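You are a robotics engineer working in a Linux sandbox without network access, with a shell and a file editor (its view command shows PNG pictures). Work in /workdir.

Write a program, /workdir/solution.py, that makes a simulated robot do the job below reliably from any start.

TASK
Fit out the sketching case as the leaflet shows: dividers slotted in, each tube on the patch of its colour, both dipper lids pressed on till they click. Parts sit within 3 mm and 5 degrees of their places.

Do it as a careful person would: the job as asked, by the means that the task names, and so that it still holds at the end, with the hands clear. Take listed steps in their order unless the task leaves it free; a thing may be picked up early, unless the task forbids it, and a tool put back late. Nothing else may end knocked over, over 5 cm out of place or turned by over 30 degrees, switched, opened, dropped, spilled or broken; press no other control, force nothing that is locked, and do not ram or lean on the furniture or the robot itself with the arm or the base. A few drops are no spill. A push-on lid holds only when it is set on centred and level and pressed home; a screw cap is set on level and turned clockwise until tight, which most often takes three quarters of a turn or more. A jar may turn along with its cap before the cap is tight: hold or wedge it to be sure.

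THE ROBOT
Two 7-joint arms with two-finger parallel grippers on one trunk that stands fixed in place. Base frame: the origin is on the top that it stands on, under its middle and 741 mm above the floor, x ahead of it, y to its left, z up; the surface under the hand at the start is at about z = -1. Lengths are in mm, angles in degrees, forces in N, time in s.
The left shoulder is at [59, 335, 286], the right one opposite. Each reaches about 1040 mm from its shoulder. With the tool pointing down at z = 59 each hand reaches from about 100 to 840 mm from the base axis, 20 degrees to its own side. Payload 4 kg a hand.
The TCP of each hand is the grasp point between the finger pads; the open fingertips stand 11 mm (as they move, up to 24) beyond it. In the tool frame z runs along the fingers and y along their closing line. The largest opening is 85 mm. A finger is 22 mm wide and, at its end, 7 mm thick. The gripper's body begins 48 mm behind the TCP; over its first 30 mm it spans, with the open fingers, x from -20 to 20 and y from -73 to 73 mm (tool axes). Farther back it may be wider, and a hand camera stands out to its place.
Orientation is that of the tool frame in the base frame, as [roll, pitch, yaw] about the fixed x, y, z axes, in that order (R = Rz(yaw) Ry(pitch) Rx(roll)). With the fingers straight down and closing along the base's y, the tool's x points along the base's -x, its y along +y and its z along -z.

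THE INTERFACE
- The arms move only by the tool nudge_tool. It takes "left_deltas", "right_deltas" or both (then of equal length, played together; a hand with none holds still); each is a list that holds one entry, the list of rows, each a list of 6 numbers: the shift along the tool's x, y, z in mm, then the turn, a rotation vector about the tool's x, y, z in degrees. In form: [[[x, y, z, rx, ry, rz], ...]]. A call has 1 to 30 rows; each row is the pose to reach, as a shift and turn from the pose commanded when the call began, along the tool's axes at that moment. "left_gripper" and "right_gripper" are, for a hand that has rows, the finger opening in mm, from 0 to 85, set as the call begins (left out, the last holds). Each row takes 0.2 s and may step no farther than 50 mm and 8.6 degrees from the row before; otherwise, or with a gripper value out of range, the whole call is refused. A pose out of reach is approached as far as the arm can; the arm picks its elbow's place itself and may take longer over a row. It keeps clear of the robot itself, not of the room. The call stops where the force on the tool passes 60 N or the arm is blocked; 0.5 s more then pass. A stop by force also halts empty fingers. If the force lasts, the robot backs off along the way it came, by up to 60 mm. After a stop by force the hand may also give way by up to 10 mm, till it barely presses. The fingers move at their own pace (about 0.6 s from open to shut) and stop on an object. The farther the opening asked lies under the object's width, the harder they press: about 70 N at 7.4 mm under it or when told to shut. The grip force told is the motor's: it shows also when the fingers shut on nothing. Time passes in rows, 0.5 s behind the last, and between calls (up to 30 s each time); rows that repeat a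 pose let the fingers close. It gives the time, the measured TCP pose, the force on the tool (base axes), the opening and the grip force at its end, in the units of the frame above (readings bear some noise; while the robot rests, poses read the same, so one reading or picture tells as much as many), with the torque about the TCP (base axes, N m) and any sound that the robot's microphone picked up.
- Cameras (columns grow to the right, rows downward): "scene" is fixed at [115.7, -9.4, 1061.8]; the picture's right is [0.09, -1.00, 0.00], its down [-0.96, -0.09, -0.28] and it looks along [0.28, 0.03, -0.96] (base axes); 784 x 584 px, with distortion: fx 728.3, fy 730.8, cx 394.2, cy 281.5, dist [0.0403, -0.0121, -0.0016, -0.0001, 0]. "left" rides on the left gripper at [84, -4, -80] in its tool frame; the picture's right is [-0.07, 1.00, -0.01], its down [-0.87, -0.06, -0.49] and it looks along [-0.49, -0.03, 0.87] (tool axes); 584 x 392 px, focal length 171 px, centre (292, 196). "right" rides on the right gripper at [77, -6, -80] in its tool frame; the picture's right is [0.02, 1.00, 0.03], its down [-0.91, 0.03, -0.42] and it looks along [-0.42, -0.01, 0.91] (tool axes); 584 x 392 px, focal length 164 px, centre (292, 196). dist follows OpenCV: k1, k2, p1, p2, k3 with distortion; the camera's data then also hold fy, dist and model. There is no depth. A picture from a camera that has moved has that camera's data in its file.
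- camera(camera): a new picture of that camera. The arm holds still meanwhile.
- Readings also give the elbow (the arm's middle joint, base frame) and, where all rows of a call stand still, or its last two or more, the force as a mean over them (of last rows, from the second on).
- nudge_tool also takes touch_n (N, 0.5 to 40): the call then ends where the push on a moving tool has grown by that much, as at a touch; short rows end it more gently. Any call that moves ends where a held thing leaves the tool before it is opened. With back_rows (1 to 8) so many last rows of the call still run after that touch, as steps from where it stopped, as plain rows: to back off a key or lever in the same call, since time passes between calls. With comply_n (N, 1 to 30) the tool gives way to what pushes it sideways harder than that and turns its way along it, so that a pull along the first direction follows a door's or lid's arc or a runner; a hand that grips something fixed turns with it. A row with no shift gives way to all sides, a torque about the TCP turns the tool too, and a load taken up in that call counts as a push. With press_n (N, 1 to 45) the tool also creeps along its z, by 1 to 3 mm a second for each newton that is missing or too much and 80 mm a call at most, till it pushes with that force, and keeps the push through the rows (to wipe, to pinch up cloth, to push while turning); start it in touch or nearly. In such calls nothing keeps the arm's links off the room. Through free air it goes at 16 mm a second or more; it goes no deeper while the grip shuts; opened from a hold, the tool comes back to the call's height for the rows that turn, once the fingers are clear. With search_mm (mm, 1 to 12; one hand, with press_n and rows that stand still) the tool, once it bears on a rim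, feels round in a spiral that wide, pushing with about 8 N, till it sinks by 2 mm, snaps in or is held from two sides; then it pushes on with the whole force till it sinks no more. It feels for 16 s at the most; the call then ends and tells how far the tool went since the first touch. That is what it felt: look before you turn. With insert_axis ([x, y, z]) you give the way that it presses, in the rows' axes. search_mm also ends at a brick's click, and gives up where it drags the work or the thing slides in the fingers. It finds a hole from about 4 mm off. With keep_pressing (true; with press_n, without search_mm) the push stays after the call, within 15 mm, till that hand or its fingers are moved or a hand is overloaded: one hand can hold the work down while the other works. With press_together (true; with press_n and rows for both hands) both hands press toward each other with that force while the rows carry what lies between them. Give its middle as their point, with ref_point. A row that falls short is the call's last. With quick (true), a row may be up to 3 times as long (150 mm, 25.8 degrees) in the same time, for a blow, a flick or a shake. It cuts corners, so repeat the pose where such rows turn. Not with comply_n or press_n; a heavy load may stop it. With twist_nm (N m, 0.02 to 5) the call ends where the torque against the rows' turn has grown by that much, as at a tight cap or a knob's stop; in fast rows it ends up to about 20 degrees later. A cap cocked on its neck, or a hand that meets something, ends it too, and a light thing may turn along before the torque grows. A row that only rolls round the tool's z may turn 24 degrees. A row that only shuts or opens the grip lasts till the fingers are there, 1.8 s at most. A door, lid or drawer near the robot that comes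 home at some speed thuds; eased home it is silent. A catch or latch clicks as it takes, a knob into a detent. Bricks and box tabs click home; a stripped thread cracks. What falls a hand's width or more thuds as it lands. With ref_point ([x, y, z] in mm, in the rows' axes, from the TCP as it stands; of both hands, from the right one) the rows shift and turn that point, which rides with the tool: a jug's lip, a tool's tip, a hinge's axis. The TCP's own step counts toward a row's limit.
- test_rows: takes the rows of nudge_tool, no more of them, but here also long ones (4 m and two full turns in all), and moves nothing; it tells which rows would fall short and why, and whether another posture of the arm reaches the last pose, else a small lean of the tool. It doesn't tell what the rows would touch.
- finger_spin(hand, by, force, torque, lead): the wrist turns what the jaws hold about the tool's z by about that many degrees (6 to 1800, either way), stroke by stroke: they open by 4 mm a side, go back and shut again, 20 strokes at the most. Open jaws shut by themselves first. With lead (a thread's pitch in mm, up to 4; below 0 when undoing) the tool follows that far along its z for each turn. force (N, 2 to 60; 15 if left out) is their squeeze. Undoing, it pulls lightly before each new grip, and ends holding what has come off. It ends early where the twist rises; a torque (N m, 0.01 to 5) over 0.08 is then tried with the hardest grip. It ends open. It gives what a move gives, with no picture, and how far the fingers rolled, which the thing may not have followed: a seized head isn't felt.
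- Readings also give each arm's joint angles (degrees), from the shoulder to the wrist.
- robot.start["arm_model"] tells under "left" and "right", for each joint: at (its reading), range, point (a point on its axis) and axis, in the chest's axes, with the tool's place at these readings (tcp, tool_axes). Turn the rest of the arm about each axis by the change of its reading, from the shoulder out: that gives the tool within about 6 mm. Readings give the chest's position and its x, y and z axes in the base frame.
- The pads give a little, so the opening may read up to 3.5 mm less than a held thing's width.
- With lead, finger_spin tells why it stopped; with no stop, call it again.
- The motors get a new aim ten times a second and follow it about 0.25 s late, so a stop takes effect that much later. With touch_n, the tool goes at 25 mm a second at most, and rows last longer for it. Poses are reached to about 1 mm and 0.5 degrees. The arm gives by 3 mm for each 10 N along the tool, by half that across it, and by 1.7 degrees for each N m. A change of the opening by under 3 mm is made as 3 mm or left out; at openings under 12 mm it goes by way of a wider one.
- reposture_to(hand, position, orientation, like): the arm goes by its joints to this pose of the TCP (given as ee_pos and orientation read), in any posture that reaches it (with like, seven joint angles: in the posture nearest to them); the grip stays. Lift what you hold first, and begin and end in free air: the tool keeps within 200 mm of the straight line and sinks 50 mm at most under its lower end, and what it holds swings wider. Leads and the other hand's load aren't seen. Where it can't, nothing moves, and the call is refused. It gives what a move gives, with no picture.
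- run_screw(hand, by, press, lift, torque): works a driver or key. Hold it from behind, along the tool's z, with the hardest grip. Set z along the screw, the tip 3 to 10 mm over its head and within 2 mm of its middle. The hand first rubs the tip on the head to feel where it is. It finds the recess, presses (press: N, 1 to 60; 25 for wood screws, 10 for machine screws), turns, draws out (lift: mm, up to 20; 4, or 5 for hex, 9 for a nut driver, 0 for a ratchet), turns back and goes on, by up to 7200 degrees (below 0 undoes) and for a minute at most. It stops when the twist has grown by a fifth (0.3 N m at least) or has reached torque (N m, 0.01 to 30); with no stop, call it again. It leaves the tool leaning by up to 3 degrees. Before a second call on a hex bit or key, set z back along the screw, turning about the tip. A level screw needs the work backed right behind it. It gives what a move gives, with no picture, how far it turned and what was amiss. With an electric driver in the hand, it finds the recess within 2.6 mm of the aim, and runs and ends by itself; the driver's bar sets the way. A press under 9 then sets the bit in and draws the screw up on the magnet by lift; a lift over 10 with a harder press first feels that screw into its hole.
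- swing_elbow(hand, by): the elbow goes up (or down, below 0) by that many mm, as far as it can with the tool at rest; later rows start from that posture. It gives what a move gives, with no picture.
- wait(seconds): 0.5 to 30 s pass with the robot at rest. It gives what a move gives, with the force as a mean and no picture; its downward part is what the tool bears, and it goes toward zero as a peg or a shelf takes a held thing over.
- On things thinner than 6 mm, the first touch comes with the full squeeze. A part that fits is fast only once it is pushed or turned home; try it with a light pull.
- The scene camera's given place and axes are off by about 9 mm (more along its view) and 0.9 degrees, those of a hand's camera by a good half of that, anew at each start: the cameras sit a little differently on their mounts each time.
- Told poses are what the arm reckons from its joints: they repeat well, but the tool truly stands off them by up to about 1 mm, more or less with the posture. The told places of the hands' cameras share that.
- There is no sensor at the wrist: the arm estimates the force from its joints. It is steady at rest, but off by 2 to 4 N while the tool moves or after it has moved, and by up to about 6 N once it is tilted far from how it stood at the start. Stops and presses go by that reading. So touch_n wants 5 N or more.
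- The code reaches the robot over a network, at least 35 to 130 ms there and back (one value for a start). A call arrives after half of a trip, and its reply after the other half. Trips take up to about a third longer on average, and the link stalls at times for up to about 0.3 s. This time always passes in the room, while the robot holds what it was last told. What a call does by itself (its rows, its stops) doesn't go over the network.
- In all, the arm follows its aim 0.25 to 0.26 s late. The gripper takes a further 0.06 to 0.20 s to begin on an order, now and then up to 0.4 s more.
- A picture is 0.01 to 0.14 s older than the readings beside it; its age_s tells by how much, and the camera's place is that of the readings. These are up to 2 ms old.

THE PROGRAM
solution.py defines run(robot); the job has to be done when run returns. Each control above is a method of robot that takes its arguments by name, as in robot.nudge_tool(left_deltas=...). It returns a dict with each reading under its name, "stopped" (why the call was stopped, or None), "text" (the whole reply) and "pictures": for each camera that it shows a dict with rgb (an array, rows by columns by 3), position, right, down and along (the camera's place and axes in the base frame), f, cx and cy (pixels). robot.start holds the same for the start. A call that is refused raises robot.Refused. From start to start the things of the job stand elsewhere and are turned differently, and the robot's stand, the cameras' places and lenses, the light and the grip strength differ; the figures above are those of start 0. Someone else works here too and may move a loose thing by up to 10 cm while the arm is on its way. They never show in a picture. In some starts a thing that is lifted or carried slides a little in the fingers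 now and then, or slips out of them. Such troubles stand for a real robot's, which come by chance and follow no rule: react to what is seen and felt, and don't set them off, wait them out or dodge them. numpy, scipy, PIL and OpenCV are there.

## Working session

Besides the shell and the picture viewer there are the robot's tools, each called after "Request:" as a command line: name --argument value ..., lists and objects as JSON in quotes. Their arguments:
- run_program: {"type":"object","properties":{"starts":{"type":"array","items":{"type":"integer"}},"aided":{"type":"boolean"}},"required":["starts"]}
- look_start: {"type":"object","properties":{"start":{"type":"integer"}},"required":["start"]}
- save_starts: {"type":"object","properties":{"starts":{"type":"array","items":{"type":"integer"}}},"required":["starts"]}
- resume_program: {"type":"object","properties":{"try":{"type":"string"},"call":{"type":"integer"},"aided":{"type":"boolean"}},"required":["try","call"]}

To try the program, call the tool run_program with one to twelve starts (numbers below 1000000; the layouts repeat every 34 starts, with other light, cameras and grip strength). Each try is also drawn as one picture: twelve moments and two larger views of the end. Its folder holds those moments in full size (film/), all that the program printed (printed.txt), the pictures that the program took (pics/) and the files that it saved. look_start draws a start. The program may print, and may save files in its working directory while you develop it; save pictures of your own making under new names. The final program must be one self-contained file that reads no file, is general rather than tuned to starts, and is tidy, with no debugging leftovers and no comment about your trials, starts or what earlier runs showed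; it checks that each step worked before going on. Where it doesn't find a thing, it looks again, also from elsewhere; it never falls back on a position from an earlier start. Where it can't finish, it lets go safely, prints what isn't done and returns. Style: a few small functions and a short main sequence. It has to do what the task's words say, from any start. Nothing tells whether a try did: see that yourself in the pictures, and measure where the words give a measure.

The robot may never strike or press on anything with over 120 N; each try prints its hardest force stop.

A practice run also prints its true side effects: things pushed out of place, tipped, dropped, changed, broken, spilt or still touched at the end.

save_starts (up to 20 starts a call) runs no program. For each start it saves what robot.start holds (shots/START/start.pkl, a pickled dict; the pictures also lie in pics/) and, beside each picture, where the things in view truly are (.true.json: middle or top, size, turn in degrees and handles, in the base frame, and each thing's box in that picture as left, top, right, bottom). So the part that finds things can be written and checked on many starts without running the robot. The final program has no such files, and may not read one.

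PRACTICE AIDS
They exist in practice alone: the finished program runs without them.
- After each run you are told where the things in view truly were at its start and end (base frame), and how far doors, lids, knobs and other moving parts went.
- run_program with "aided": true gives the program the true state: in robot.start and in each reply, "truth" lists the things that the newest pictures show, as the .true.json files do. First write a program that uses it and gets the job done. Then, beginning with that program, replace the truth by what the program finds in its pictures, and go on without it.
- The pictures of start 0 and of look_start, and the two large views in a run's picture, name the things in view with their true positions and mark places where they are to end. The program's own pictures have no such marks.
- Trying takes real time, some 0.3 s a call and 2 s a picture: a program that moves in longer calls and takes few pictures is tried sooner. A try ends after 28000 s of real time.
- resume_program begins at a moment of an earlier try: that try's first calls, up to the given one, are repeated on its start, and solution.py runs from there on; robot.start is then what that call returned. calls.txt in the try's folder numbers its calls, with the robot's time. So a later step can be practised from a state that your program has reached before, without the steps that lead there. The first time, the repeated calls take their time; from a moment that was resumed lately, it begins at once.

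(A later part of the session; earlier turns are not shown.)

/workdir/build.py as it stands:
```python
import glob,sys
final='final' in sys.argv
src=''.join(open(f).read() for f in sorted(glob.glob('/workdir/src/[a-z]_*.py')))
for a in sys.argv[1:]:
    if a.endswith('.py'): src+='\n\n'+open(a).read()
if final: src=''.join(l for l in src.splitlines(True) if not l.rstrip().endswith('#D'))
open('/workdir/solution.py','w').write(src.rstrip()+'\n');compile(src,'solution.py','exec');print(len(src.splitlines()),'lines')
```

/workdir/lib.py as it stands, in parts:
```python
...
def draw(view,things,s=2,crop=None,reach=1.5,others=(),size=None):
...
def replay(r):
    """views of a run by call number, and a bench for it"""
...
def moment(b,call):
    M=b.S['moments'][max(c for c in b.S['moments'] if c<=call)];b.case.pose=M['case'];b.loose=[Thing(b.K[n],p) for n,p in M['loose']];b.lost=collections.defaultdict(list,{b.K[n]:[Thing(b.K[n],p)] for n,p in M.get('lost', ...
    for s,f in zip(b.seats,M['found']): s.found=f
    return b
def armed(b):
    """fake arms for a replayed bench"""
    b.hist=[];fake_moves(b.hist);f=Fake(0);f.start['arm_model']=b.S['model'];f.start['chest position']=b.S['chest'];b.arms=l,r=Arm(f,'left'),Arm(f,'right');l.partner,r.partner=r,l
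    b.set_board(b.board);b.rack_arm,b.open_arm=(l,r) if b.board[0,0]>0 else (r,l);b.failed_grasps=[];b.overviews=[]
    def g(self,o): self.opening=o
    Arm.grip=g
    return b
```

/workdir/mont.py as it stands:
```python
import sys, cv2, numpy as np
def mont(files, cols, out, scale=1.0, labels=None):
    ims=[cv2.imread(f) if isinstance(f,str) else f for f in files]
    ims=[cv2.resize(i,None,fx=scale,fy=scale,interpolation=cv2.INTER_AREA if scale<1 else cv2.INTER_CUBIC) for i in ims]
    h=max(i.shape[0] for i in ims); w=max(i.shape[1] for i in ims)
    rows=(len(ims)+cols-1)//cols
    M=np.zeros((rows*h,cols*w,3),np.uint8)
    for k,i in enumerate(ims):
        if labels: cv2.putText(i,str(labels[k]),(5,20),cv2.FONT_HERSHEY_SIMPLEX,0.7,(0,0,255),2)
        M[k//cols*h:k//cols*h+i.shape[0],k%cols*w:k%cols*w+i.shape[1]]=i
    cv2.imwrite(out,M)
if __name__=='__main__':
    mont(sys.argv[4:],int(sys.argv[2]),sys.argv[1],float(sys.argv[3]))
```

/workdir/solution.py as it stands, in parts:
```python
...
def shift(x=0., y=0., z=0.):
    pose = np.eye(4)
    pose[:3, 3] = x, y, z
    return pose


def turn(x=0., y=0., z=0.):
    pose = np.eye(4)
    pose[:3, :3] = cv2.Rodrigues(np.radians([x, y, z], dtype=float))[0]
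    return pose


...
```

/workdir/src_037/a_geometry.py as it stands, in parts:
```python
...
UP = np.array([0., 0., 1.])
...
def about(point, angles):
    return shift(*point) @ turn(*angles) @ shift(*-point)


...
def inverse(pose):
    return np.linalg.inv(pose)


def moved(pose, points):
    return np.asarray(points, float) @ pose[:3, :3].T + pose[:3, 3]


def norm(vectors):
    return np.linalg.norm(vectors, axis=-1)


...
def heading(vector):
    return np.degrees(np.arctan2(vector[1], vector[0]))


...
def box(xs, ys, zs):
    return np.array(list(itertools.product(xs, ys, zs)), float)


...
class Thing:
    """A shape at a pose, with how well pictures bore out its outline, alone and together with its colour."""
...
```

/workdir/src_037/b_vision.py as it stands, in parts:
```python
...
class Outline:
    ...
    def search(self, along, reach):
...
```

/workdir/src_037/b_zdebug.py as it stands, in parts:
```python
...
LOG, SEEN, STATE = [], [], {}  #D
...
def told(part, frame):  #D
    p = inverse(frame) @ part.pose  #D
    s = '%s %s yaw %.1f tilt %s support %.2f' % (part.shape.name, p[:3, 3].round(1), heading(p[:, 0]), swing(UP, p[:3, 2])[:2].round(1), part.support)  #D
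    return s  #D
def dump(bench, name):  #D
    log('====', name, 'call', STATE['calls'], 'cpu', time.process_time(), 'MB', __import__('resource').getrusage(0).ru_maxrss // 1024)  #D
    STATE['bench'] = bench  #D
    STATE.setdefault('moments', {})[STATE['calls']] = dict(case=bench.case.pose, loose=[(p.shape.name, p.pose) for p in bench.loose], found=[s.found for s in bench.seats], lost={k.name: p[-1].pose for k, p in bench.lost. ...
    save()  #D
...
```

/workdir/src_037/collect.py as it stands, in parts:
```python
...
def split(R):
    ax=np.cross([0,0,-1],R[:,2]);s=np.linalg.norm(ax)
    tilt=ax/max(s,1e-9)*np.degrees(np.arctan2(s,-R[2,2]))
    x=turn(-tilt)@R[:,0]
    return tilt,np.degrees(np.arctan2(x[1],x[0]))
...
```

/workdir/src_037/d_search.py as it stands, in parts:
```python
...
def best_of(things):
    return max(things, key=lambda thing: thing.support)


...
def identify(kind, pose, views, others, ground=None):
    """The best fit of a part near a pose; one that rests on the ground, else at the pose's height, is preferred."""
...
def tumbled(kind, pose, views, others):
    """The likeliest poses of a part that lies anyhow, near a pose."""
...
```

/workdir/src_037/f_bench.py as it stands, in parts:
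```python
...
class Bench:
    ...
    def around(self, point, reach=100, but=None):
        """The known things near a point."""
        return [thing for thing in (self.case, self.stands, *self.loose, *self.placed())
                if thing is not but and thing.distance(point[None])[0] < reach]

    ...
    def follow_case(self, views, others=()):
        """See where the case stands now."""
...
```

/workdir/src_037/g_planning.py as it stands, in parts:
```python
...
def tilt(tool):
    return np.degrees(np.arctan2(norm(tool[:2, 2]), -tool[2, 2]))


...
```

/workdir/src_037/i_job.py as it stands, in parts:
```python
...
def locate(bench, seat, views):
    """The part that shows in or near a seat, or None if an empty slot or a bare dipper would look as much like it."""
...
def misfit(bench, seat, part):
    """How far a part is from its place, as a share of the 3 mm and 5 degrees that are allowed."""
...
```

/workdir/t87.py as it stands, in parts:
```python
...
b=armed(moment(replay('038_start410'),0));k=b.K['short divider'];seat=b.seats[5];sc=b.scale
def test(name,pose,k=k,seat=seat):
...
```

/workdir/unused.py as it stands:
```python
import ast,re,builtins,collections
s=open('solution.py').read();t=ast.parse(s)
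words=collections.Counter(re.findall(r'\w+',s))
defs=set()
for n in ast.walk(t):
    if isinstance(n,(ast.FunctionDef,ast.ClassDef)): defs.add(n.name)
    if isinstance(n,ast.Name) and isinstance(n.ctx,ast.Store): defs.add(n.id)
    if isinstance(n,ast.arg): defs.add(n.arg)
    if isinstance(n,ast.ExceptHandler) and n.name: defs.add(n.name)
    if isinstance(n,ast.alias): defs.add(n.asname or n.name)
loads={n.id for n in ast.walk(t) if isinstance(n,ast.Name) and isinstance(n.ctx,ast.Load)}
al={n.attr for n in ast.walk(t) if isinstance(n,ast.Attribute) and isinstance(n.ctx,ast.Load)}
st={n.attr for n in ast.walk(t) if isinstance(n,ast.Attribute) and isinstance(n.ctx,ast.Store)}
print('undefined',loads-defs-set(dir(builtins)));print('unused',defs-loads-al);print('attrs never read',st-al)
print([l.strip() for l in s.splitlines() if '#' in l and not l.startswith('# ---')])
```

```bash
cd /workdir && cat > t90.py <<'E'
from t87 import *
test('stood up',b.board@shift(31.5,276,6.5)@turn(z=3.6)@turn(x=180))
E
python3 t90.py; rm -rf src_042 && cp -r src src_042 && python3 build.py final && python3 unused.py | head -3 && awk 'length>130' solution.py | wc -l && sed -n '/^def plate_grasps/,/^class Kind/p' solution.py; ls runs | tail -14 | tr '\n' ' '
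```

```text
stood up l cost 61 open 20 w 3.9 tilt [-0. -0.] along 29 sh 0 floor 6.0 room 4.5 wall 83.8 lean 180 over 6s
1895 lines
undefined set()
unused {'_', 'run'}
attrs never read set()
0
def plate_grasps(kind, scale):
    """Ways to take a fallen divider by its faces or by its edges; if it leans, the fingers need not lean as far."""
    ways = [(roll, 0, depth, -depth / 2) for roll in (0, 90) for depth in (1.6, 6)]  # roll, askew, depth, cost
    ways += [(0, askew, -3, 6 + abs(askew / 12) ** 3) for askew in range(-48, 49, 12)]
    ways += [(90 + lean, 0, 1.8 + .173 * abs(lean), abs(lean) / 6) for lean in (-30, -15, 15, 30)]
    places = [(28, 10)] + [(along, along / 10) for along in np.arange(38, kind.half[0] / scale - 8, 18)]
    for (roll, askew, depth, cost), (along, extra), end, side, pitch, azimuth in itertools.product(
            ways, places, (1, -1), (0, 180), range(-30, 31, 15), (180, 0)):
        if not pitch or not (askew or roll % 90):
            tips = shift(end * along * scale) @ turn(x=side + roll) @ pointing_down(azimuth, pitch) @ shift(z=depth * scale)
            yield Grasp(kind, tips, 16 + cost + extra + abs(pitch) / 6, askew, shallow=roll % 90 > 0)


def odd_grasps(kind, scale):
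    """Ways to take a part that lies awkwardly, from (place along it, roll, pitch, depth beyond its middle)."""
    leans = range(-30, 31, 15)
    if kind.round:
        ways = [(0, 0, pitch, 3.4) for pitch in range(60, 301, 15)]
        ways += [(0, roll, 0, -9) for roll in (90, 270, 180)[:2 + (kind.name == 'dipper')]]
    elif kind.family == 'tube':
        ways = [*itertools.product((-10, 16), range(0, 180, 15), leans, (4,)),
                *itertools.product((45.2,), range(0, 180, 15), (-30, -18, -7, 4, 14), (3.5,))]
    else:
        ways = itertools.product((-55, -35, 0, 45), (0,), leans, (3,))
    for (along, roll, pitch, depth), azimuth in itertools.product(ways, (180, 0)[:2 - kind.round]):
        tips = shift(along * scale) @ turn(x=roll) @ pointing_down(azimuth, pitch) @ shift(z=depth * scale)
        yield Grasp(kind, tips, 16 + abs(along) / 10 + abs(pitch) / 6 * (not kind.round) - depth / 2)


class Kind(Shape):
038_start408 038_start409 038_start410 038_start411 038_start412 038_start413 038_start414 038_start415 038_start416 038_start417 038_start418 038_start419 040_start410 041_start410 
```

```bash
cd /workdir && for n in 413 416 419; do ls -la --time-style=full-iso runs/038_start$n | head -8; done; ls -ld --time-style=full-iso runs/038_start4*/film.png | awk '{print $7,$9}'; free -m
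```

```text
total 220
drwxr-xr-x   4 agent agent  4096 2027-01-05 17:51:46.718552126 +0000 .
drwxr-xr-x 183 agent agent  4096 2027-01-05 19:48:57.269719447 +0000 ..
drwxr-xr-x   2 agent agent 69632 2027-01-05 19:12:04.985638590 +0000 .link
drwxr-xr-x   2 agent agent 36864 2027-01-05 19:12:01.385426664 +0000 pics
-rw-r--r--   1 agent agent   408 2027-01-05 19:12:04.965638589 +0000 printed.txt
-rw-r--r--   1 agent agent 94491 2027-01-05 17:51:45.800486975 +0000 solution.py
total 220
drwxr-xr-x   4 agent agent  4096 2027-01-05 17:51:06.358550651 +0000 .
drwxr-xr-x 183 agent agent  4096 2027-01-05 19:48:57.269719447 +0000 ..
drwxr-xr-x   2 agent agent 69632 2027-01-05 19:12:00.912892293 +0000 .link
drwxr-xr-x   2 agent agent 36864 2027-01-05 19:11:57.838307626 +0000 pics
-rw-r--r--   1 agent agent   610 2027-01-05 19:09:01.669631890 +0000 printed.txt
-rw-r--r--   1 agent agent 94491 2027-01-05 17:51:05.926059652 +0000 solution.py
total 216
drwxr-xr-x   4 agent agent  4096 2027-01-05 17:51:46.778552128 +0000 .
drwxr-xr-x 183 agent agent  4096 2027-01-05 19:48:57.269719447 +0000 ..
drwxr-xr-x   2 agent agent 69632 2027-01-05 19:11:59.425410871 +0000 .link
drwxr-xr-x   2 agent agent 32768 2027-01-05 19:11:59.008175306 +0000 pics
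-rw-r--r--   1 agent agent   471 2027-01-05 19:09:21.700659822 +0000 printed.txt
-rw-r--r--   1 agent agent 94491 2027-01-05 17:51:46.015840303 +0000 solution.py
00:00:00.000000000 runs/038_start408/film.png
00:00:00.000000000 runs/038_start409/film.png
00:00:00.000000000 runs/038_start410/film.png
00:00:00.000000000 runs/038_start411/film.png
00:00:00.000000000 runs/038_start412/film.png
00:00:00.000000000 runs/038_start414/film.png
00:00:00.000000000 runs/038_start415/film.png
00:00:00.000000000 runs/038_start417/film.png
00:00:00.000000000 runs/038_start418/film.png
               total        used        free      shared  buff/cache   available
Mem:            3984         384        3533          13         339        3599
Swap:              0           0           0
```

```bash
cd /workdir && for n in 413 416 419; do echo "== $n"; cat runs/038_start$n/printed.txt | cut -c1-110; ls runs/038_start$n/pics | grep png | sort -n | tail -1; done; python3 - <<'E'
import cv2,glob,os
from mont import mont
ims=[];labs=[]
for r in (413,416,419):
    fs=sorted(glob.glob(f'runs/038_start{r}/pics/*.png'),key=lambda f:int(os.path.basename(f).split('_')[0]))
    for i in (-14,-7,-2):
        ims.append(cv2.imread(fs[i])[0:330,60:520].copy());labs.append(f'{r} '+os.path.basename(fs[i])[:-4])
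mont(ims,3,'v/a.png',1.05,labs);print('ok')
E
```

```text
== 413
short divider: stopped (left hand): the held thing left the tool; the commanded pose is now the measured one
short divider: stopped (left hand): the held thing left the tool; the commanded pose is now the measured one
dipper: it is not in the fingers
brush: it is not in its seat
brush: it is nowhere to be seen
brush: it is nowhere to be seen
brush: it is nowhere to be seen
brush: it is nowhere to be seen
1547_right.png
== 416
long divider: stopped (right hand): the held thing left the tool; the commanded pose is now the measured one
long divider: neither hand can take it
long divider: neither hand can take it
long divider: neither hand can take it
long divider: neither hand can take it
long divider: neither hand can take it
long divider: neither hand can take it
long divider: neither hand can take it
long divider: neither hand can take it
brush: it is not in its seat
brush: it is nowhere to be seen
brush: it is nowhere to be seen
brush: it is nowhere to be seen
brush: it is nowhere to be seen
brush: it is nowhere to be seen
1428_right.png
== 419
blue tube: stopped (left hand): the held thing left the tool; the commanded pose is now the measured one
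blue tube: it is nowhere to be seen
blue tube: it is nowhere to be seen
blue tube: it is nowhere to be seen
blue tube: it is nowhere to be seen
blue tube: it is nowhere to be seen
blue tube: it is nowhere to be seen
blue tube: it is nowhere to be seen
red tube: stopped in row 4 (right hand): the held thing left the tool; the commanded pose is now the measured 
1326_left.png
ok
```

View /workdir/v/a.png

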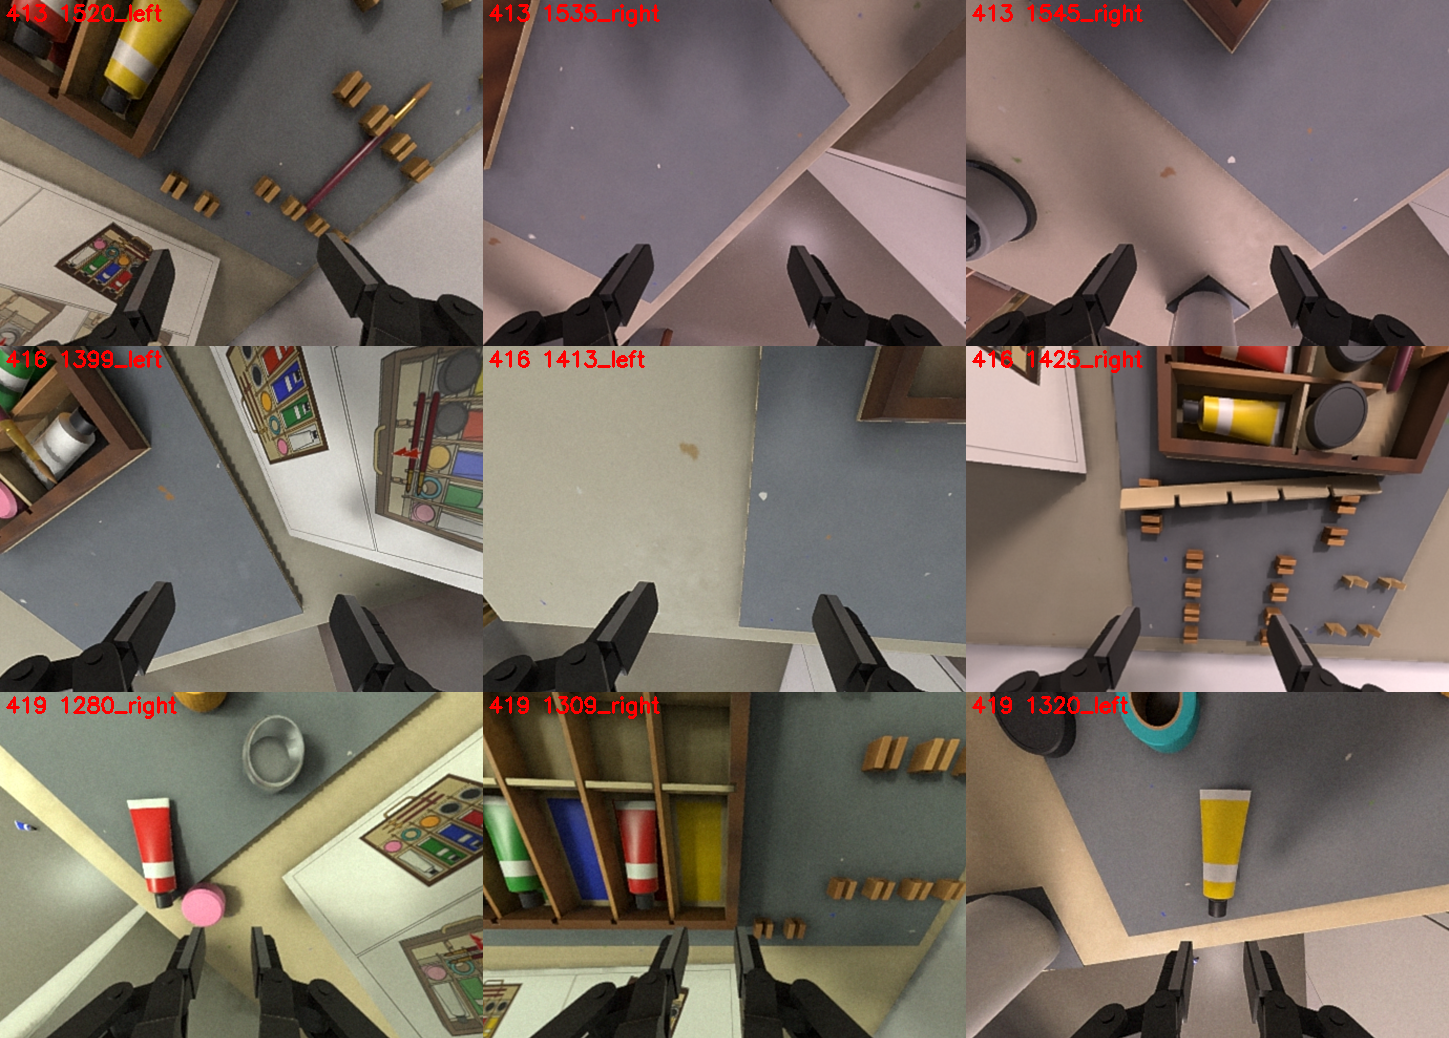

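Request:
save_starts --starts '[413,416,419]'

```text
shots/413: start.pkl, pics/000_scene.true.json, pics/000_right.true.json, pics/000_left.true.json
shots/416: start.pkl, pics/000_scene.true.json, pics/000_right.true.json, pics/000_left.true.json
shots/419: start.pkl, pics/000_scene.true.json, pics/000_right.true.json, pics/000_left.true.json
```

```bash
cd /workdir && (python3 rebuild.py 038_start413 18 > o1.txt 2>&1 & python3 rebuild.py 038_start416 0 > o2.txt 2>&1; wait; python3 rebuild.py 038_start419 8 > o3.txt 2>&1); tail -2 o1.txt o2.txt; grep "tube\|^[01]" o3.txt; cat > seq.py <<'E'
from lib import *
b=replay(sys.argv[1]);lo,hi=map(int,sys.argv[2:4])
print('; '.join('%d%s %d,%d,%d a%d'%(e['n'],e['hand'][0],*(p:=inverse(b.board)@e['tool'])[:3,3],heading(p[:,0])) for e in b.S['seen'] if lo<=e['n']<=hi))
E
python3 - <<'E'
from lib import *
for r in ('038_start413','038_start416'):
    b=replay(r)
    print(r,[e['n'] for e in b.S['seen'] if (p:=inverse(b.board)@e['tool'])[0,3]<-100 and p[1,3]>260 and p[2,3]<125 and e['n']>200][:14])
b=replay('038_start419');print([e['n'] for e in b.S['seen'] if e['hand']=='left' and (p:=inverse(b.board)@e['tool'])[1,3]<-200 and e['n']>200][:24])
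E
```

```text
green tube [  15.9 -405.    -9.5] yaw -177.0 tilt [3.6 9.1] support 0.56
blue tube [-171.2 -360.     2.4] yaw -85.1 tilt [-8.2 -5.8] support 0.66
red tube [ 129.8 -352.1    2. ] yaw -36.8 tilt [-1.1 -9.8] support 0.66
yellow tube [ -90.3 -323.     2.1] yaw -102.3 tilt [-9.3 -2.3] support 0.70
white tube [   0.6 -313.8    1.9] yaw -141.8 tilt [-9.5  3.5] support 0.78
1.0013450674484528
038_start413 [974, 983, 1061, 1126, 1132, 1194, 1293, 1322, 1393, 1497]
038_start416 [831, 833, 840, 889, 897, 904, 945, 951, 953, 959, 993, 1000, 1007, 1051]
[292, 297, 392, 394, 400, 402, 416, 419, 422, 434, 436, 448, 459, 461, 472, 474, 476, 487, 489, 539, 541, 544, 556, 558]tail: option used in invalid context -- 2
```

```bash
cd /workdir && python3 seq.py 038_start413 935 1035; python3 seq.py 038_start416 822 870;  python3 seq.py 038_start419 468 495; grep brush o1.txt o2.txt
```

```text
935r 22,-172,98 a44; 937r 96,-190,87 a44; 943r 97,-189,92 a44; 945r 96,-189,152 a44; 947l 0,-121,255 a145; 950l 28,-92,256 a124; 956r -27,0,96 a59; 958r -27,-1,80 a60; 962r -26,0,85 a59; 964r -103,-2,95 a59; 966r 9,-68,95 a59; 968l 0,314,339 a0; 969r 0,-500,339 a0; 972l -59,344,87 a-89; 974l -164,346,102 a-90; 976l -99,306,78 a-90; 983l -121,305,110 a-90; 987l -79,0,108 a89; 989l -79,0,61 a89; 993l -78,0,85 a90; 995l -138,-39,95 a89; 997l -9,-39,94 a89; 1008l -73,1,83 a90; 1010l -138,-39,93 a90; 1012l -8,-39,93 a90; 1015l 0,314,339 a0; 1016r 0,-500,339 a0; 1019l -56,272,119 a-64; 1021l -62,318,119 a35; 1023l 47,307,119 a35; 1025l 53,261,119 a-64; 1028l -89,273,93 a-96; 1032l -37,322,93 a153; 1035l -13,305,93 a33
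823l 46,-21,95 a104; 825l 0,-499,340 a179; 826r 0,314,339 a179; 829r -54,329,91 a-90; 831r -183,329,90 a-90; 833r -112,290,80 a-90; 840r -120,292,108 a-90; 843r -70,0,108 a89; 845r -70,0,58 a89; 849r -71,0,84 a89; 851r -135,1,94 a89; 853r -5,-39,94 a89; 864r -71,-1,85 a90; 866r -135,0,94 a90; 868r -5,-38,95 a90
468r -116,-471,107 a92; 472l -226,-246,107 a-80; 474l -70,-271,106 a-140; 476l -101,-376,107 a-110; 481r -85,-345,103 a121; 483r -119,-473,103 a91; 487l -73,-273,103 a-141; 489l -102,-377,103 a-111; 494l -189,3,115 a89
o1.txt:brush [-175.9  304.7    8.3] yaw 90.1 tilt [-1.3 -0. ] support 0.64
o1.txt:brush [-124.7  304.6    8.2] yaw 90.0 tilt [-1.2 20. ] support 0.59
o2.txt:brush [-119.6  290.2    6.4] yaw 89.8 tilt [-0.6  0. ] support 0.59
o2.txt:brush [-168.2  290.1    7. ] yaw 89.6 tilt [-0.9  0. ] support 0.57
```

```bash
cd /workdir && python3 - <<'E'
import cv2,glob
from mont import mont
L=[(413,n) for n in (983,987,989,993)]+[(416,n) for n in (840,843,845,849)]+[(413,1008),(413,1010),(416,864),(416,866)]
mont([cv2.imread(glob.glob(f'runs/038_start{r}/pics/{n:03d}_*.png')[0])[0:330,110:480].copy() for r,n in L],4,'v/a.png',1.05,L);print('ok')
E
```

```text
ok
```

View /workdir/v/a.png

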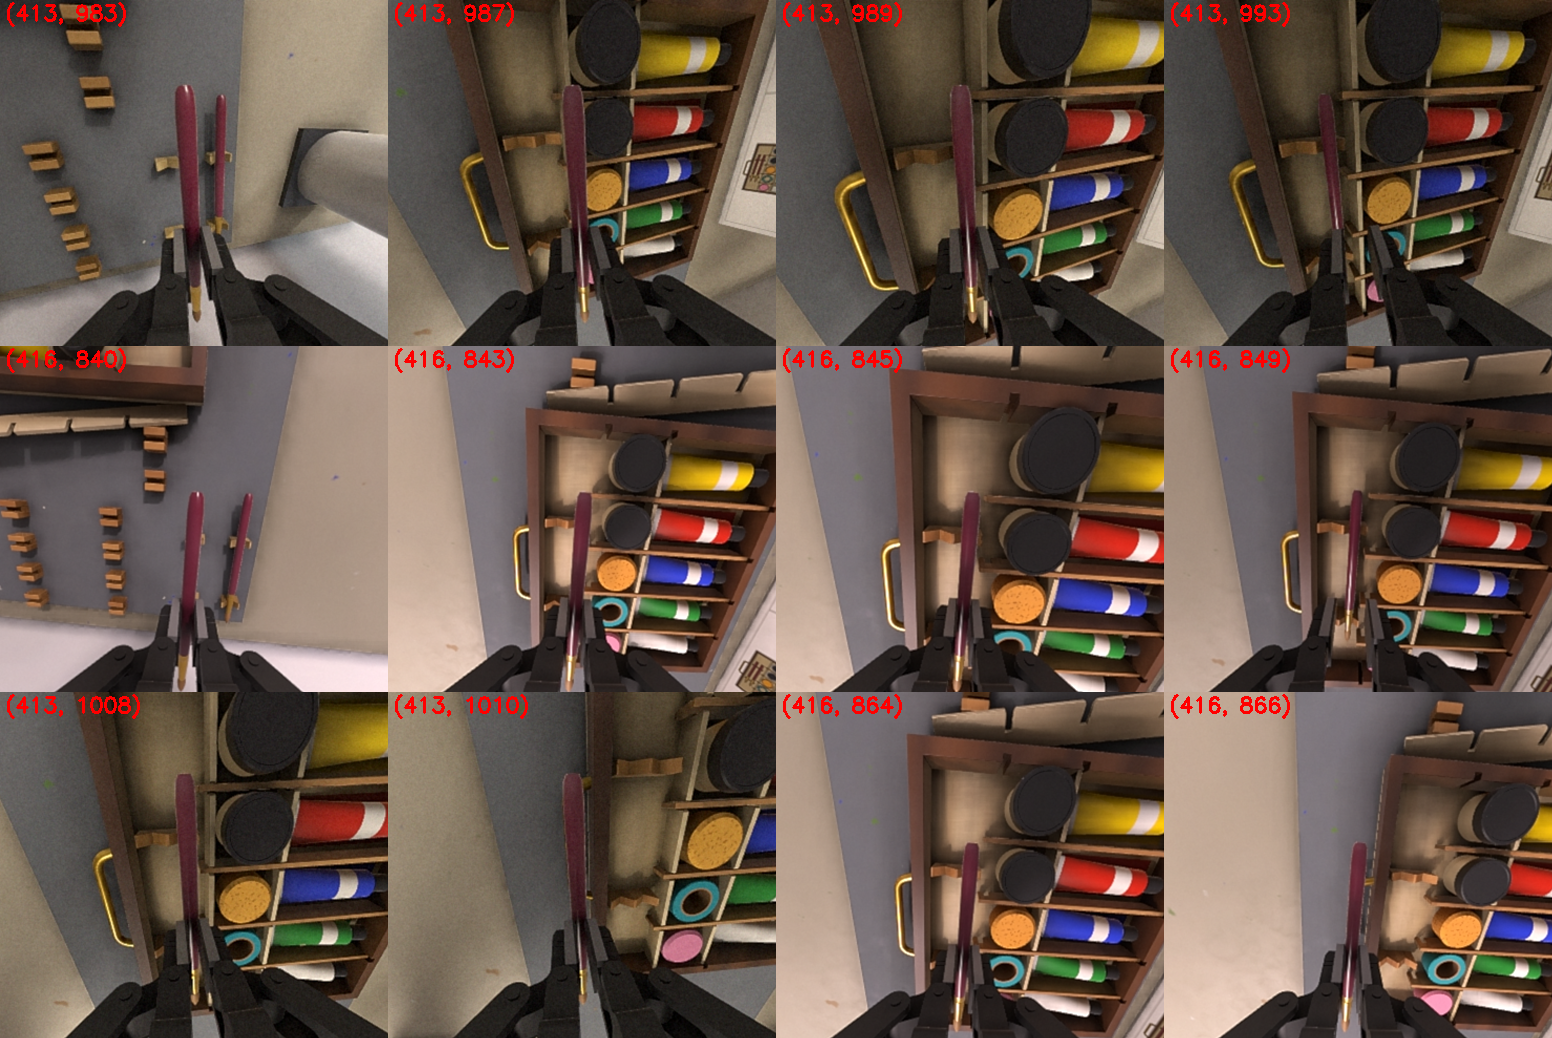

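```bash
cd /workdir && python3 seq.py 038_start419 380 440; python3 seq.py 038_start416 100 165; sed -n '1,/^def fallen_stances/p' src/d_search.py | sed -n '/^class Changes/,/^def templates/p;/^def stances/,$p'; python3 - <<'E'
import cv2,glob
from mont import mont
L=[(419,n) for n in (394,400,402)]
fs=sorted(int(f.split('/')[-1].split('_')[0]) for f in glob.glob('runs/038_start419/pics/*.png'))
L+=[(419,n) for n in fs if n>402][:3]
mont([cv2.imread(glob.glob(f'runs/038_start{r}/pics/{n:03d}_*.png')[0])[0:360,40:540].copy() for r,n in L],3,'v/a.png',1.,L);print('ok')
E
```

```text
380r 90,-52,84 a-178; 382r 96,-116,94 a-178; 384r 92,13,94 a-178; 386l 0,314,339 a0; 387r 0,-500,339 a0; 392l -103,-393,91 a95; 394l -165,-403,82 a95; 400l -166,-404,96 a94; 402l -107,-381,100 a59; 406l 0,314,340 a0; 407r 0,-500,339 a0; 410r -116,-352,132 a59; 412r -124,-472,132 a59; 416l -185,-255,132 a-109; 419l -54,-277,132 a-139; 422l -84,-383,132 a-109; 428r -99,-339,94 a124; 430r -108,-458,93 a124; 434l -88,-268,93 a-142; 436l -96,-387,93 a-142
100r 0,314,339 a179; 103r 68,234,94 a179; 105r 68,104,95 a179; 107r 28,170,84 a179; 114r 27,169,135 a-179; 116r 23,156,134 a-172; 119l -1,-500,339 a179; 120r 0,314,339 a179; 124r 111,259,93 a-103; 126r 98,141,93 a-103; 128r -11,152,93 a-103; 130r 2,271,93 a-103; 135r 67,269,94 a-179; 137r 67,140,94 a-179; 140r 28,206,84 a179; 146r 27,204,135 a-179; 148r 1,0,134 a-89; 150r 0,-1,64 a-89; 155r 0,-1,84 a-89; 157r 66,38,95 a-89; 159r -64,38,94 a-89; 161l -1,-500,339 a179; 162r 0,314,339 a179; 163l -1,-500,339 a179; 165r 0,314,339 a179
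class Changes(Plans):
    """The same maps for what has come to show since earlier views from the same places."""
    NEARNESS = 0, 5e-6

    def __init__(self, earlier, views, frame, extent):
        super().__init__(views, frame, extent)
        self.earlier = {view: (old, view.rgb.mean((0, 1)) / old.rgb.mean((0, 1))) for view, old in zip(views, earlier)}

    def change(self, view, points):
        old, gain = self.earlier[view]
        return view.shows(points) - gain * old.shows(points)

    def amount(self, thing):
        points = moved(thing.pose, .6 * thing.shape.points)[None]
        return sum(norm(self.change(view, points)).mean() for view in self.views)

    def maps(self, view, points, colours):
        change, rgb = self.change(view, points), view.shows(points)
        return edge_field(change, 10) + [ramp(norm(change), 8, 30) * (.5 + .5 * likeness(rgb, colour)) for colour in colours]


def correlate(maps, filters):
    return sum(cv2.filter2D(m, -1, f, borderType=cv2.BORDER_CONSTANT) for m, f in zip(maps, filters))


def templates(shape, colours, attitude):
def stances(kind, scale):
    """The poses over a point of the board in which a part may be laid out."""
    if kind.family in ('divider', 'brush'):
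        yaws, height = ((0,), 13) if kind.family == 'divider' else ((-90, 90), 8)
        return [shift(z=height * scale) @ turn(z=yaw + skew) for yaw in yaws for skew in np.arange(-12, 12.1, 1.5)]
    return [shift(z=level * scale) @ turn(z=yaw) @ kind.rest
            for level in (TABLE, BOARD) for yaw in range(0, 360, 360 if kind.round else 15)]


def fallen_stances(kind):
ok
```

View /workdir/v/a.png

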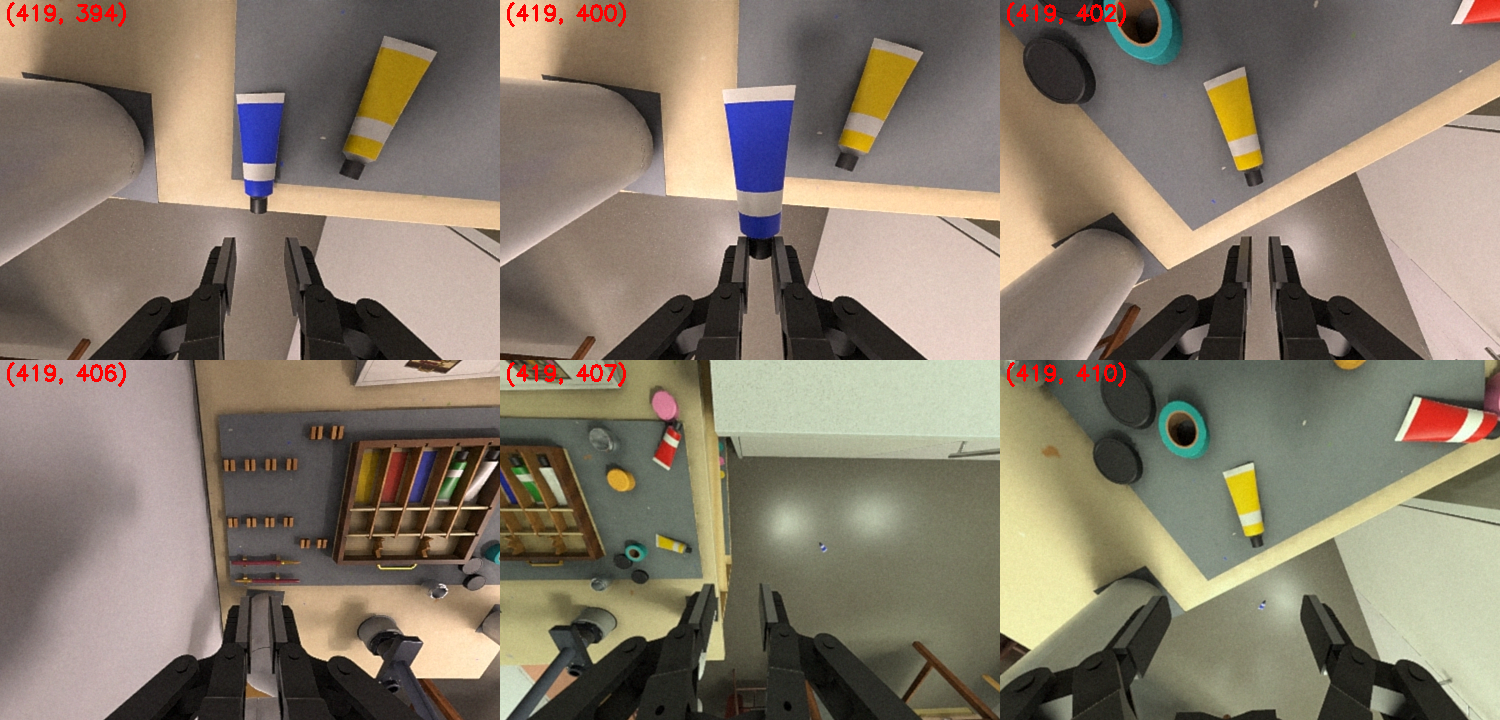

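```bash
cd /workdir && cat > t91.py <<'E'
import t87
from t87 import *
b=t87.b=armed(moment(replay('038_start416'),0));k=b.K['long divider'];b.loose.remove(min((p for p in b.loose if p.shape is k),key=lambda p:norm(p.position-b.case.position)))
pose=b.board@shift(28,165,10)@turn(x=90)
views=[b.V[n] for n in (124,126,128,130)];others=b.around(pose[:3,3],230)
parts=[identify(k,s@turn(y=f),views,others,b.ground) for y in (-8,0,8) for s in tumbled(k,about(pose[:3,3],y*UP)@pose,views,others)[:1] for f in (0,180)]
p=best_of(parts);print(told(p,b.board),b.scale,moved(inverse(b.board)@p.pose,box([-1,1],[0],[-1,1])*k.half).round(1).tolist(),[told(x,b.board)[:45] for x in b.loose if x.shape is k])
pickle.dump(p.pose,open('p416.pkl','wb'))
test('416',p.pose,k,b.seats[0])
b.loose=[x for x in b.loose if x.shape is not k];b.seats[0].found=b.seats[0].pose
test('416 alone',p.pose,k,b.seats[1])
mont([draw(b.V[n],[p],2,150) for n in (124,126,130)],3,'v/a.png',.8)
E
python3 t91.py
```

```text
long divider [ 26.2 164.    9.4] yaw 7.5 tilt [-51.2  -9.1] support 0.71 0.9741781147078659 [[-100.5, 138.7, -4.7], [-103.5, 155.6, 8.8], [156.0, 172.4, 10.1], [153.0, 189.3, 23.5]] ['long divider [ 28.  205.5  12.5] yaw -180.0 t']
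416 r cost 43 open 13 w 3.7 tilt [-27.  -7.] along 37 sh 0 floor 11.6 room 3.2 wall 121.6 lean 0 12s
416 alone r cost 45 open 18 w 3.7 tilt [-27.  -7.] along -72 sh 0 floor 4.3 room 3.4 wall 150.7 lean 0 15s
```

```bash
cd /workdir && cat > t92.py <<'E'
from lib import *
def log(*a): print(*[np.round(x,2) if isinstance(x,(float,np.ndarray)) else x for x in a])
STATE['truth']=[]
for r,ns in (('038_start413',(993,995,997)),('038_start416',(849,851,853))):
    b=armed(moment(replay(r),0));b.loose=[]
    for s in b.seats[:18]: s.found=s.pose
    if '416' in r: b.seats[1].found=None
    for e in b.S['seen']: e['w']=22
    seat=b.seats[18];views=[b.V[n] for n in ns];b.follow_case(views,[Thing(seat.kind,b.case.pose@seat.pose)]);p=locate(b,seat,views);print(misfit(b,seat,p))
    print([(e['n'],round(tilt(e['tool']))) for e in b.S['seen'] if ns[0]-20<e['n']<=ns[0]])
E
python3 t92.py; grep -h "^SEAT brush" runs/03[0-6]*/log.txt | sed 's/[][]/ /g' | awk '{printf "%.0f\n", sqrt($3*$3+$4*$4)*4}' | sort -n | uniq -c | awk '{printf "%s:%s ", $2/4,$1}'; echo; grep -c "^SEAT brush" runs/0[23]*/log.txt | awk -F: '$2>4'
```

```text
0.530588908273035
[(974, 20), (976, 20), (983, 10), (987, 15), (989, 15), (993, 15)]
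0.6237215773417689
[(831, 0), (833, 5), (840, 4), (843, 0), (845, 0), (849, 0)]
0:4 0.25:20 0.5:41 0.75:48 1:32 1.25:11 1.5:13 1.75:4 2:5 2.25:7 2.5:8 2.75:1 3:1 3.5:2 4.25:1 
runs/022_start1/log.txt:5
runs/022_start20/log.txt:5
runs/022_start5/log.txt:20
runs/025_start0/log.txt:5
runs/027_start0/log.txt:11
runs/027_start13/log.txt:5
runs/027_start24/log.txt:6
runs/028_start84/log.txt:6
runs/028_start86/log.txt:5
runs/028_start95/log.txt:6
runs/029_start71/log.txt:5
runs/029_start78/log.txt:5
runs/030_start49/log.txt:5
runs/030_start69/log.txt:6
runs/030_start76/log.txt:7
runs/030_start80/log.txt:8
runs/030_start96/log.txt:5
runs/033_start276/log.txt:11
runs/033_start94/log.txt:5
runs/034_start163/log.txt:5
runs/034_start166/log.txt:6
runs/036_start307/log.txt:5
runs/036_start315/log.txt:5
runs/036_start317/log.txt:5
runs/036_start321/log.txt:5
```

```bash
cd /workdir && python3 - <<'E'
import glob,re
for f in sorted(glob.glob('runs/0[23]*/log.txt')):
    if int(f[5:8])<28: continue
    out=[];on=False;ws=[]
    for l in open(f):
        if l.startswith('===='): on='brush' in l or 'review' in l or (on and 'retry' in l);out+=['|']*on
        if on and l.startswith('SEAT brush'): out.append('(%s)'%' '.join('%.1f'%float(x) for x in re.search(r'\[(.*?)\]',l).group(1).split()[:3]))
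        if on and l.startswith('trueseat brush'): out.append('T%.1f'%float(re.search(r'\[(.*?)\]',l).group(1).split()[0]))
        if on and l.startswith('TROUBLE'): out.append(l[8:40].strip())
    if sum(x[0]=='(' for x in out)>4: print(f[5:-8],''.join(out)[:230])
E
grep -A14 "^SEAT brush" runs/036_start307/log.txt | grep " F \[" | sed 's/ M \[[^]]*\]//; s/ J \[[^]]*\]//' | cut -c1-130 | grep -B1 -A1 "w [4-7]\.[0-9]" | head -12
```

```text
028_start84 |(0.5 -0.5 0.4)T-0.1|(2.4 0.2 0.9)T1.4(1.7 0.1 0.5)T1.4(1.7 0.3 0.9)T1.5|(1.1 -0.3 1.7)T-1.2(2.2 0.3 -0.1)T1.1white tube it does not sit as it|white tube it does not sit as it|white tube neither hand can take|white tube it does no
028_start86 |(-0.6 -0.5 1.5)T-1.0|(0.2 0.3 1.3)T-1.3|(-0.0 -0.3 1.0)T-0.9(3.1 -0.2 12.3)T-1.0(-0.3 0.1 0.6)T-0.9
028_start95 |(1.1 -0.8 0.5)T-0.4|(2.0 -0.1 1.0)T0.4(0.8 -0.2 0.5)T-0.8|(2.2 -0.7 3.3)T0.0(1.3 0.2 2.0)T-0.5green tube it does not sit as it|(1.1 -0.5 1.7)T0.3
029_start71 |(-0.3 -0.6 -0.1)T-2.1|(0.9 -0.0 0.2)T-0.2|(1.5 -0.3 3.0)T-2.0(-2.0 0.3 14.5)T-0.4(1.2 0.1 0.8)T-0.0
029_start78 |(0.3 -0.6 0.8)T-0.5|(-0.5 0.1 1.0)T-1.4|(0.6 -0.2 1.9)T-0.6(2.7 0.5 12.7)T-1.2(0.2 0.1 0.4)T-0.9
030_start49 |(0.3 -0.7 0.6)T0.1|(1.0 -0.2 -0.1)T0.7|(0.4 -0.2 1.3)T-0.8(3.0 0.3 11.3)T0.1(1.2 0.1 0.6)T0.1
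030_start69 |(0.8 -0.3 0.9)T1.1|(0.1 0.1 0.6)T0.7|(2.5 -0.7 3.0)T0.6(4.3 -0.8 14.2)T0.3(0.9 -0.6 1.7)T0.7(0.3 0.2 1.9)T0.1
030_start76 |(-0.4 -0.5 -0.0)T0.1|(-2.4 0.3 0.0)T-2.0(-1.6 -0.3 -0.4)T-1.1|(0.2 -0.3 0.9)T0.8(1.6 -0.1 11.7)T-0.4(-1.6 0.3 0.3)T-0.5(-1.1 0.3 0.5)T-0.4
030_start80 |(-0.6 -0.6 0.3)T0.1|(-3.4 0.3 1.0)T-2.8(-2.6 0.1 1.2)T-1.8(-2.5 0.2 0.8)T-2.0(-2.3 0.2 0.5)T-1.4(-2.0 0.2 0.3)T-1.2|(-0.8 -0.0 -0.1)T-0.0(-2.3 -0.3 0.4)T-1.1
030_start96 |(0.4 -0.4 1.4)T0.3|(0.1 -0.0 0.8)T0.1|(0.9 -0.7 2.9)T1.8(0.7 0.1 4.1)T1.5(-0.2 0.3 1.2)T1.4
033_start276 |(-2.6 -0.7 -0.4)T-1.4(-2.4 -0.5 -0.6)T-1.6(-2.1 -0.3 -1.2)T-2.1(-2.1 -0.6 -0.4)T-1.1(-1.9 -0.5 -0.2)T-1.2|(-2.4 0.8 -1.0)T-1.5(-2.4 0.2 -0.3)T-1.7(-2.1 0.1 -0.4)T-1.6(-2.0 -0.2 -0.9)T-1.8|(-2.0 -0.4 -0.5)T-3.6(-1.9 -0.1 -0.3)T-4.
033_start94 |(1.6 -0.8 1.5)T1.0(1.3 -0.8 1.5)T1.1|(1.2 0.1 1.4)T1.3|(0.8 -0.2 0.8)T0.8(0.8 0.2 0.1)T0.9
034_start163 |(0.3 -0.7 0.3)T0.0|(1.0 -0.0 0.6)T0.5|(-0.5 -1.4 4.9)T0.1(1.3 0.0 0.4)T0.7(0.3 -0.6 0.6)T0.2
034_start166 |(-0.7 -0.1 2.3)T-0.4|(0.9 0.2 2.1)T0.2|(0.4 -0.6 4.3)T-0.4(2.3 0.1 13.2)T-0.1(-0.6 -0.6 2.2)T-0.9(0.6 0.2 2.0)T-0.7
036_start307 |(-0.2 -0.5 0.1)T-0.4|(0.1 -0.0 0.1)T0.4|(0.2 -0.6 1.7)T-0.6(1.9 -0.2 10.0)T0.1(-0.2 0.3 0.5)T-0.0
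036_start315 |(-0.7 -0.3 0.8)T-0.5|(-0.0 0.1 0.4)T0.7|(0.1 -0.4 1.7)T-0.7(3.4 -0.7 13.4)T0.6(-0.6 0.2 0.5)T0.4
036_start317 |(1.1 -0.2 0.5)T1.0|(0.8 -0.0 0.8)T1.7|(1.2 -0.3 1.1)T0.7(2.4 0.1 8.7)T1.1(0.7 0.3 0.3)T1.2
036_start321 |(0.2 -0.5 0.4)T0.6|brush the fingers shut on someth|(0.9 0.1 0.2)T0.5|(0.2 -0.3 0.5)T0.9(2.5 -0.4 9.6)T0.8(0.6 0.2 0.5)T0.8
```

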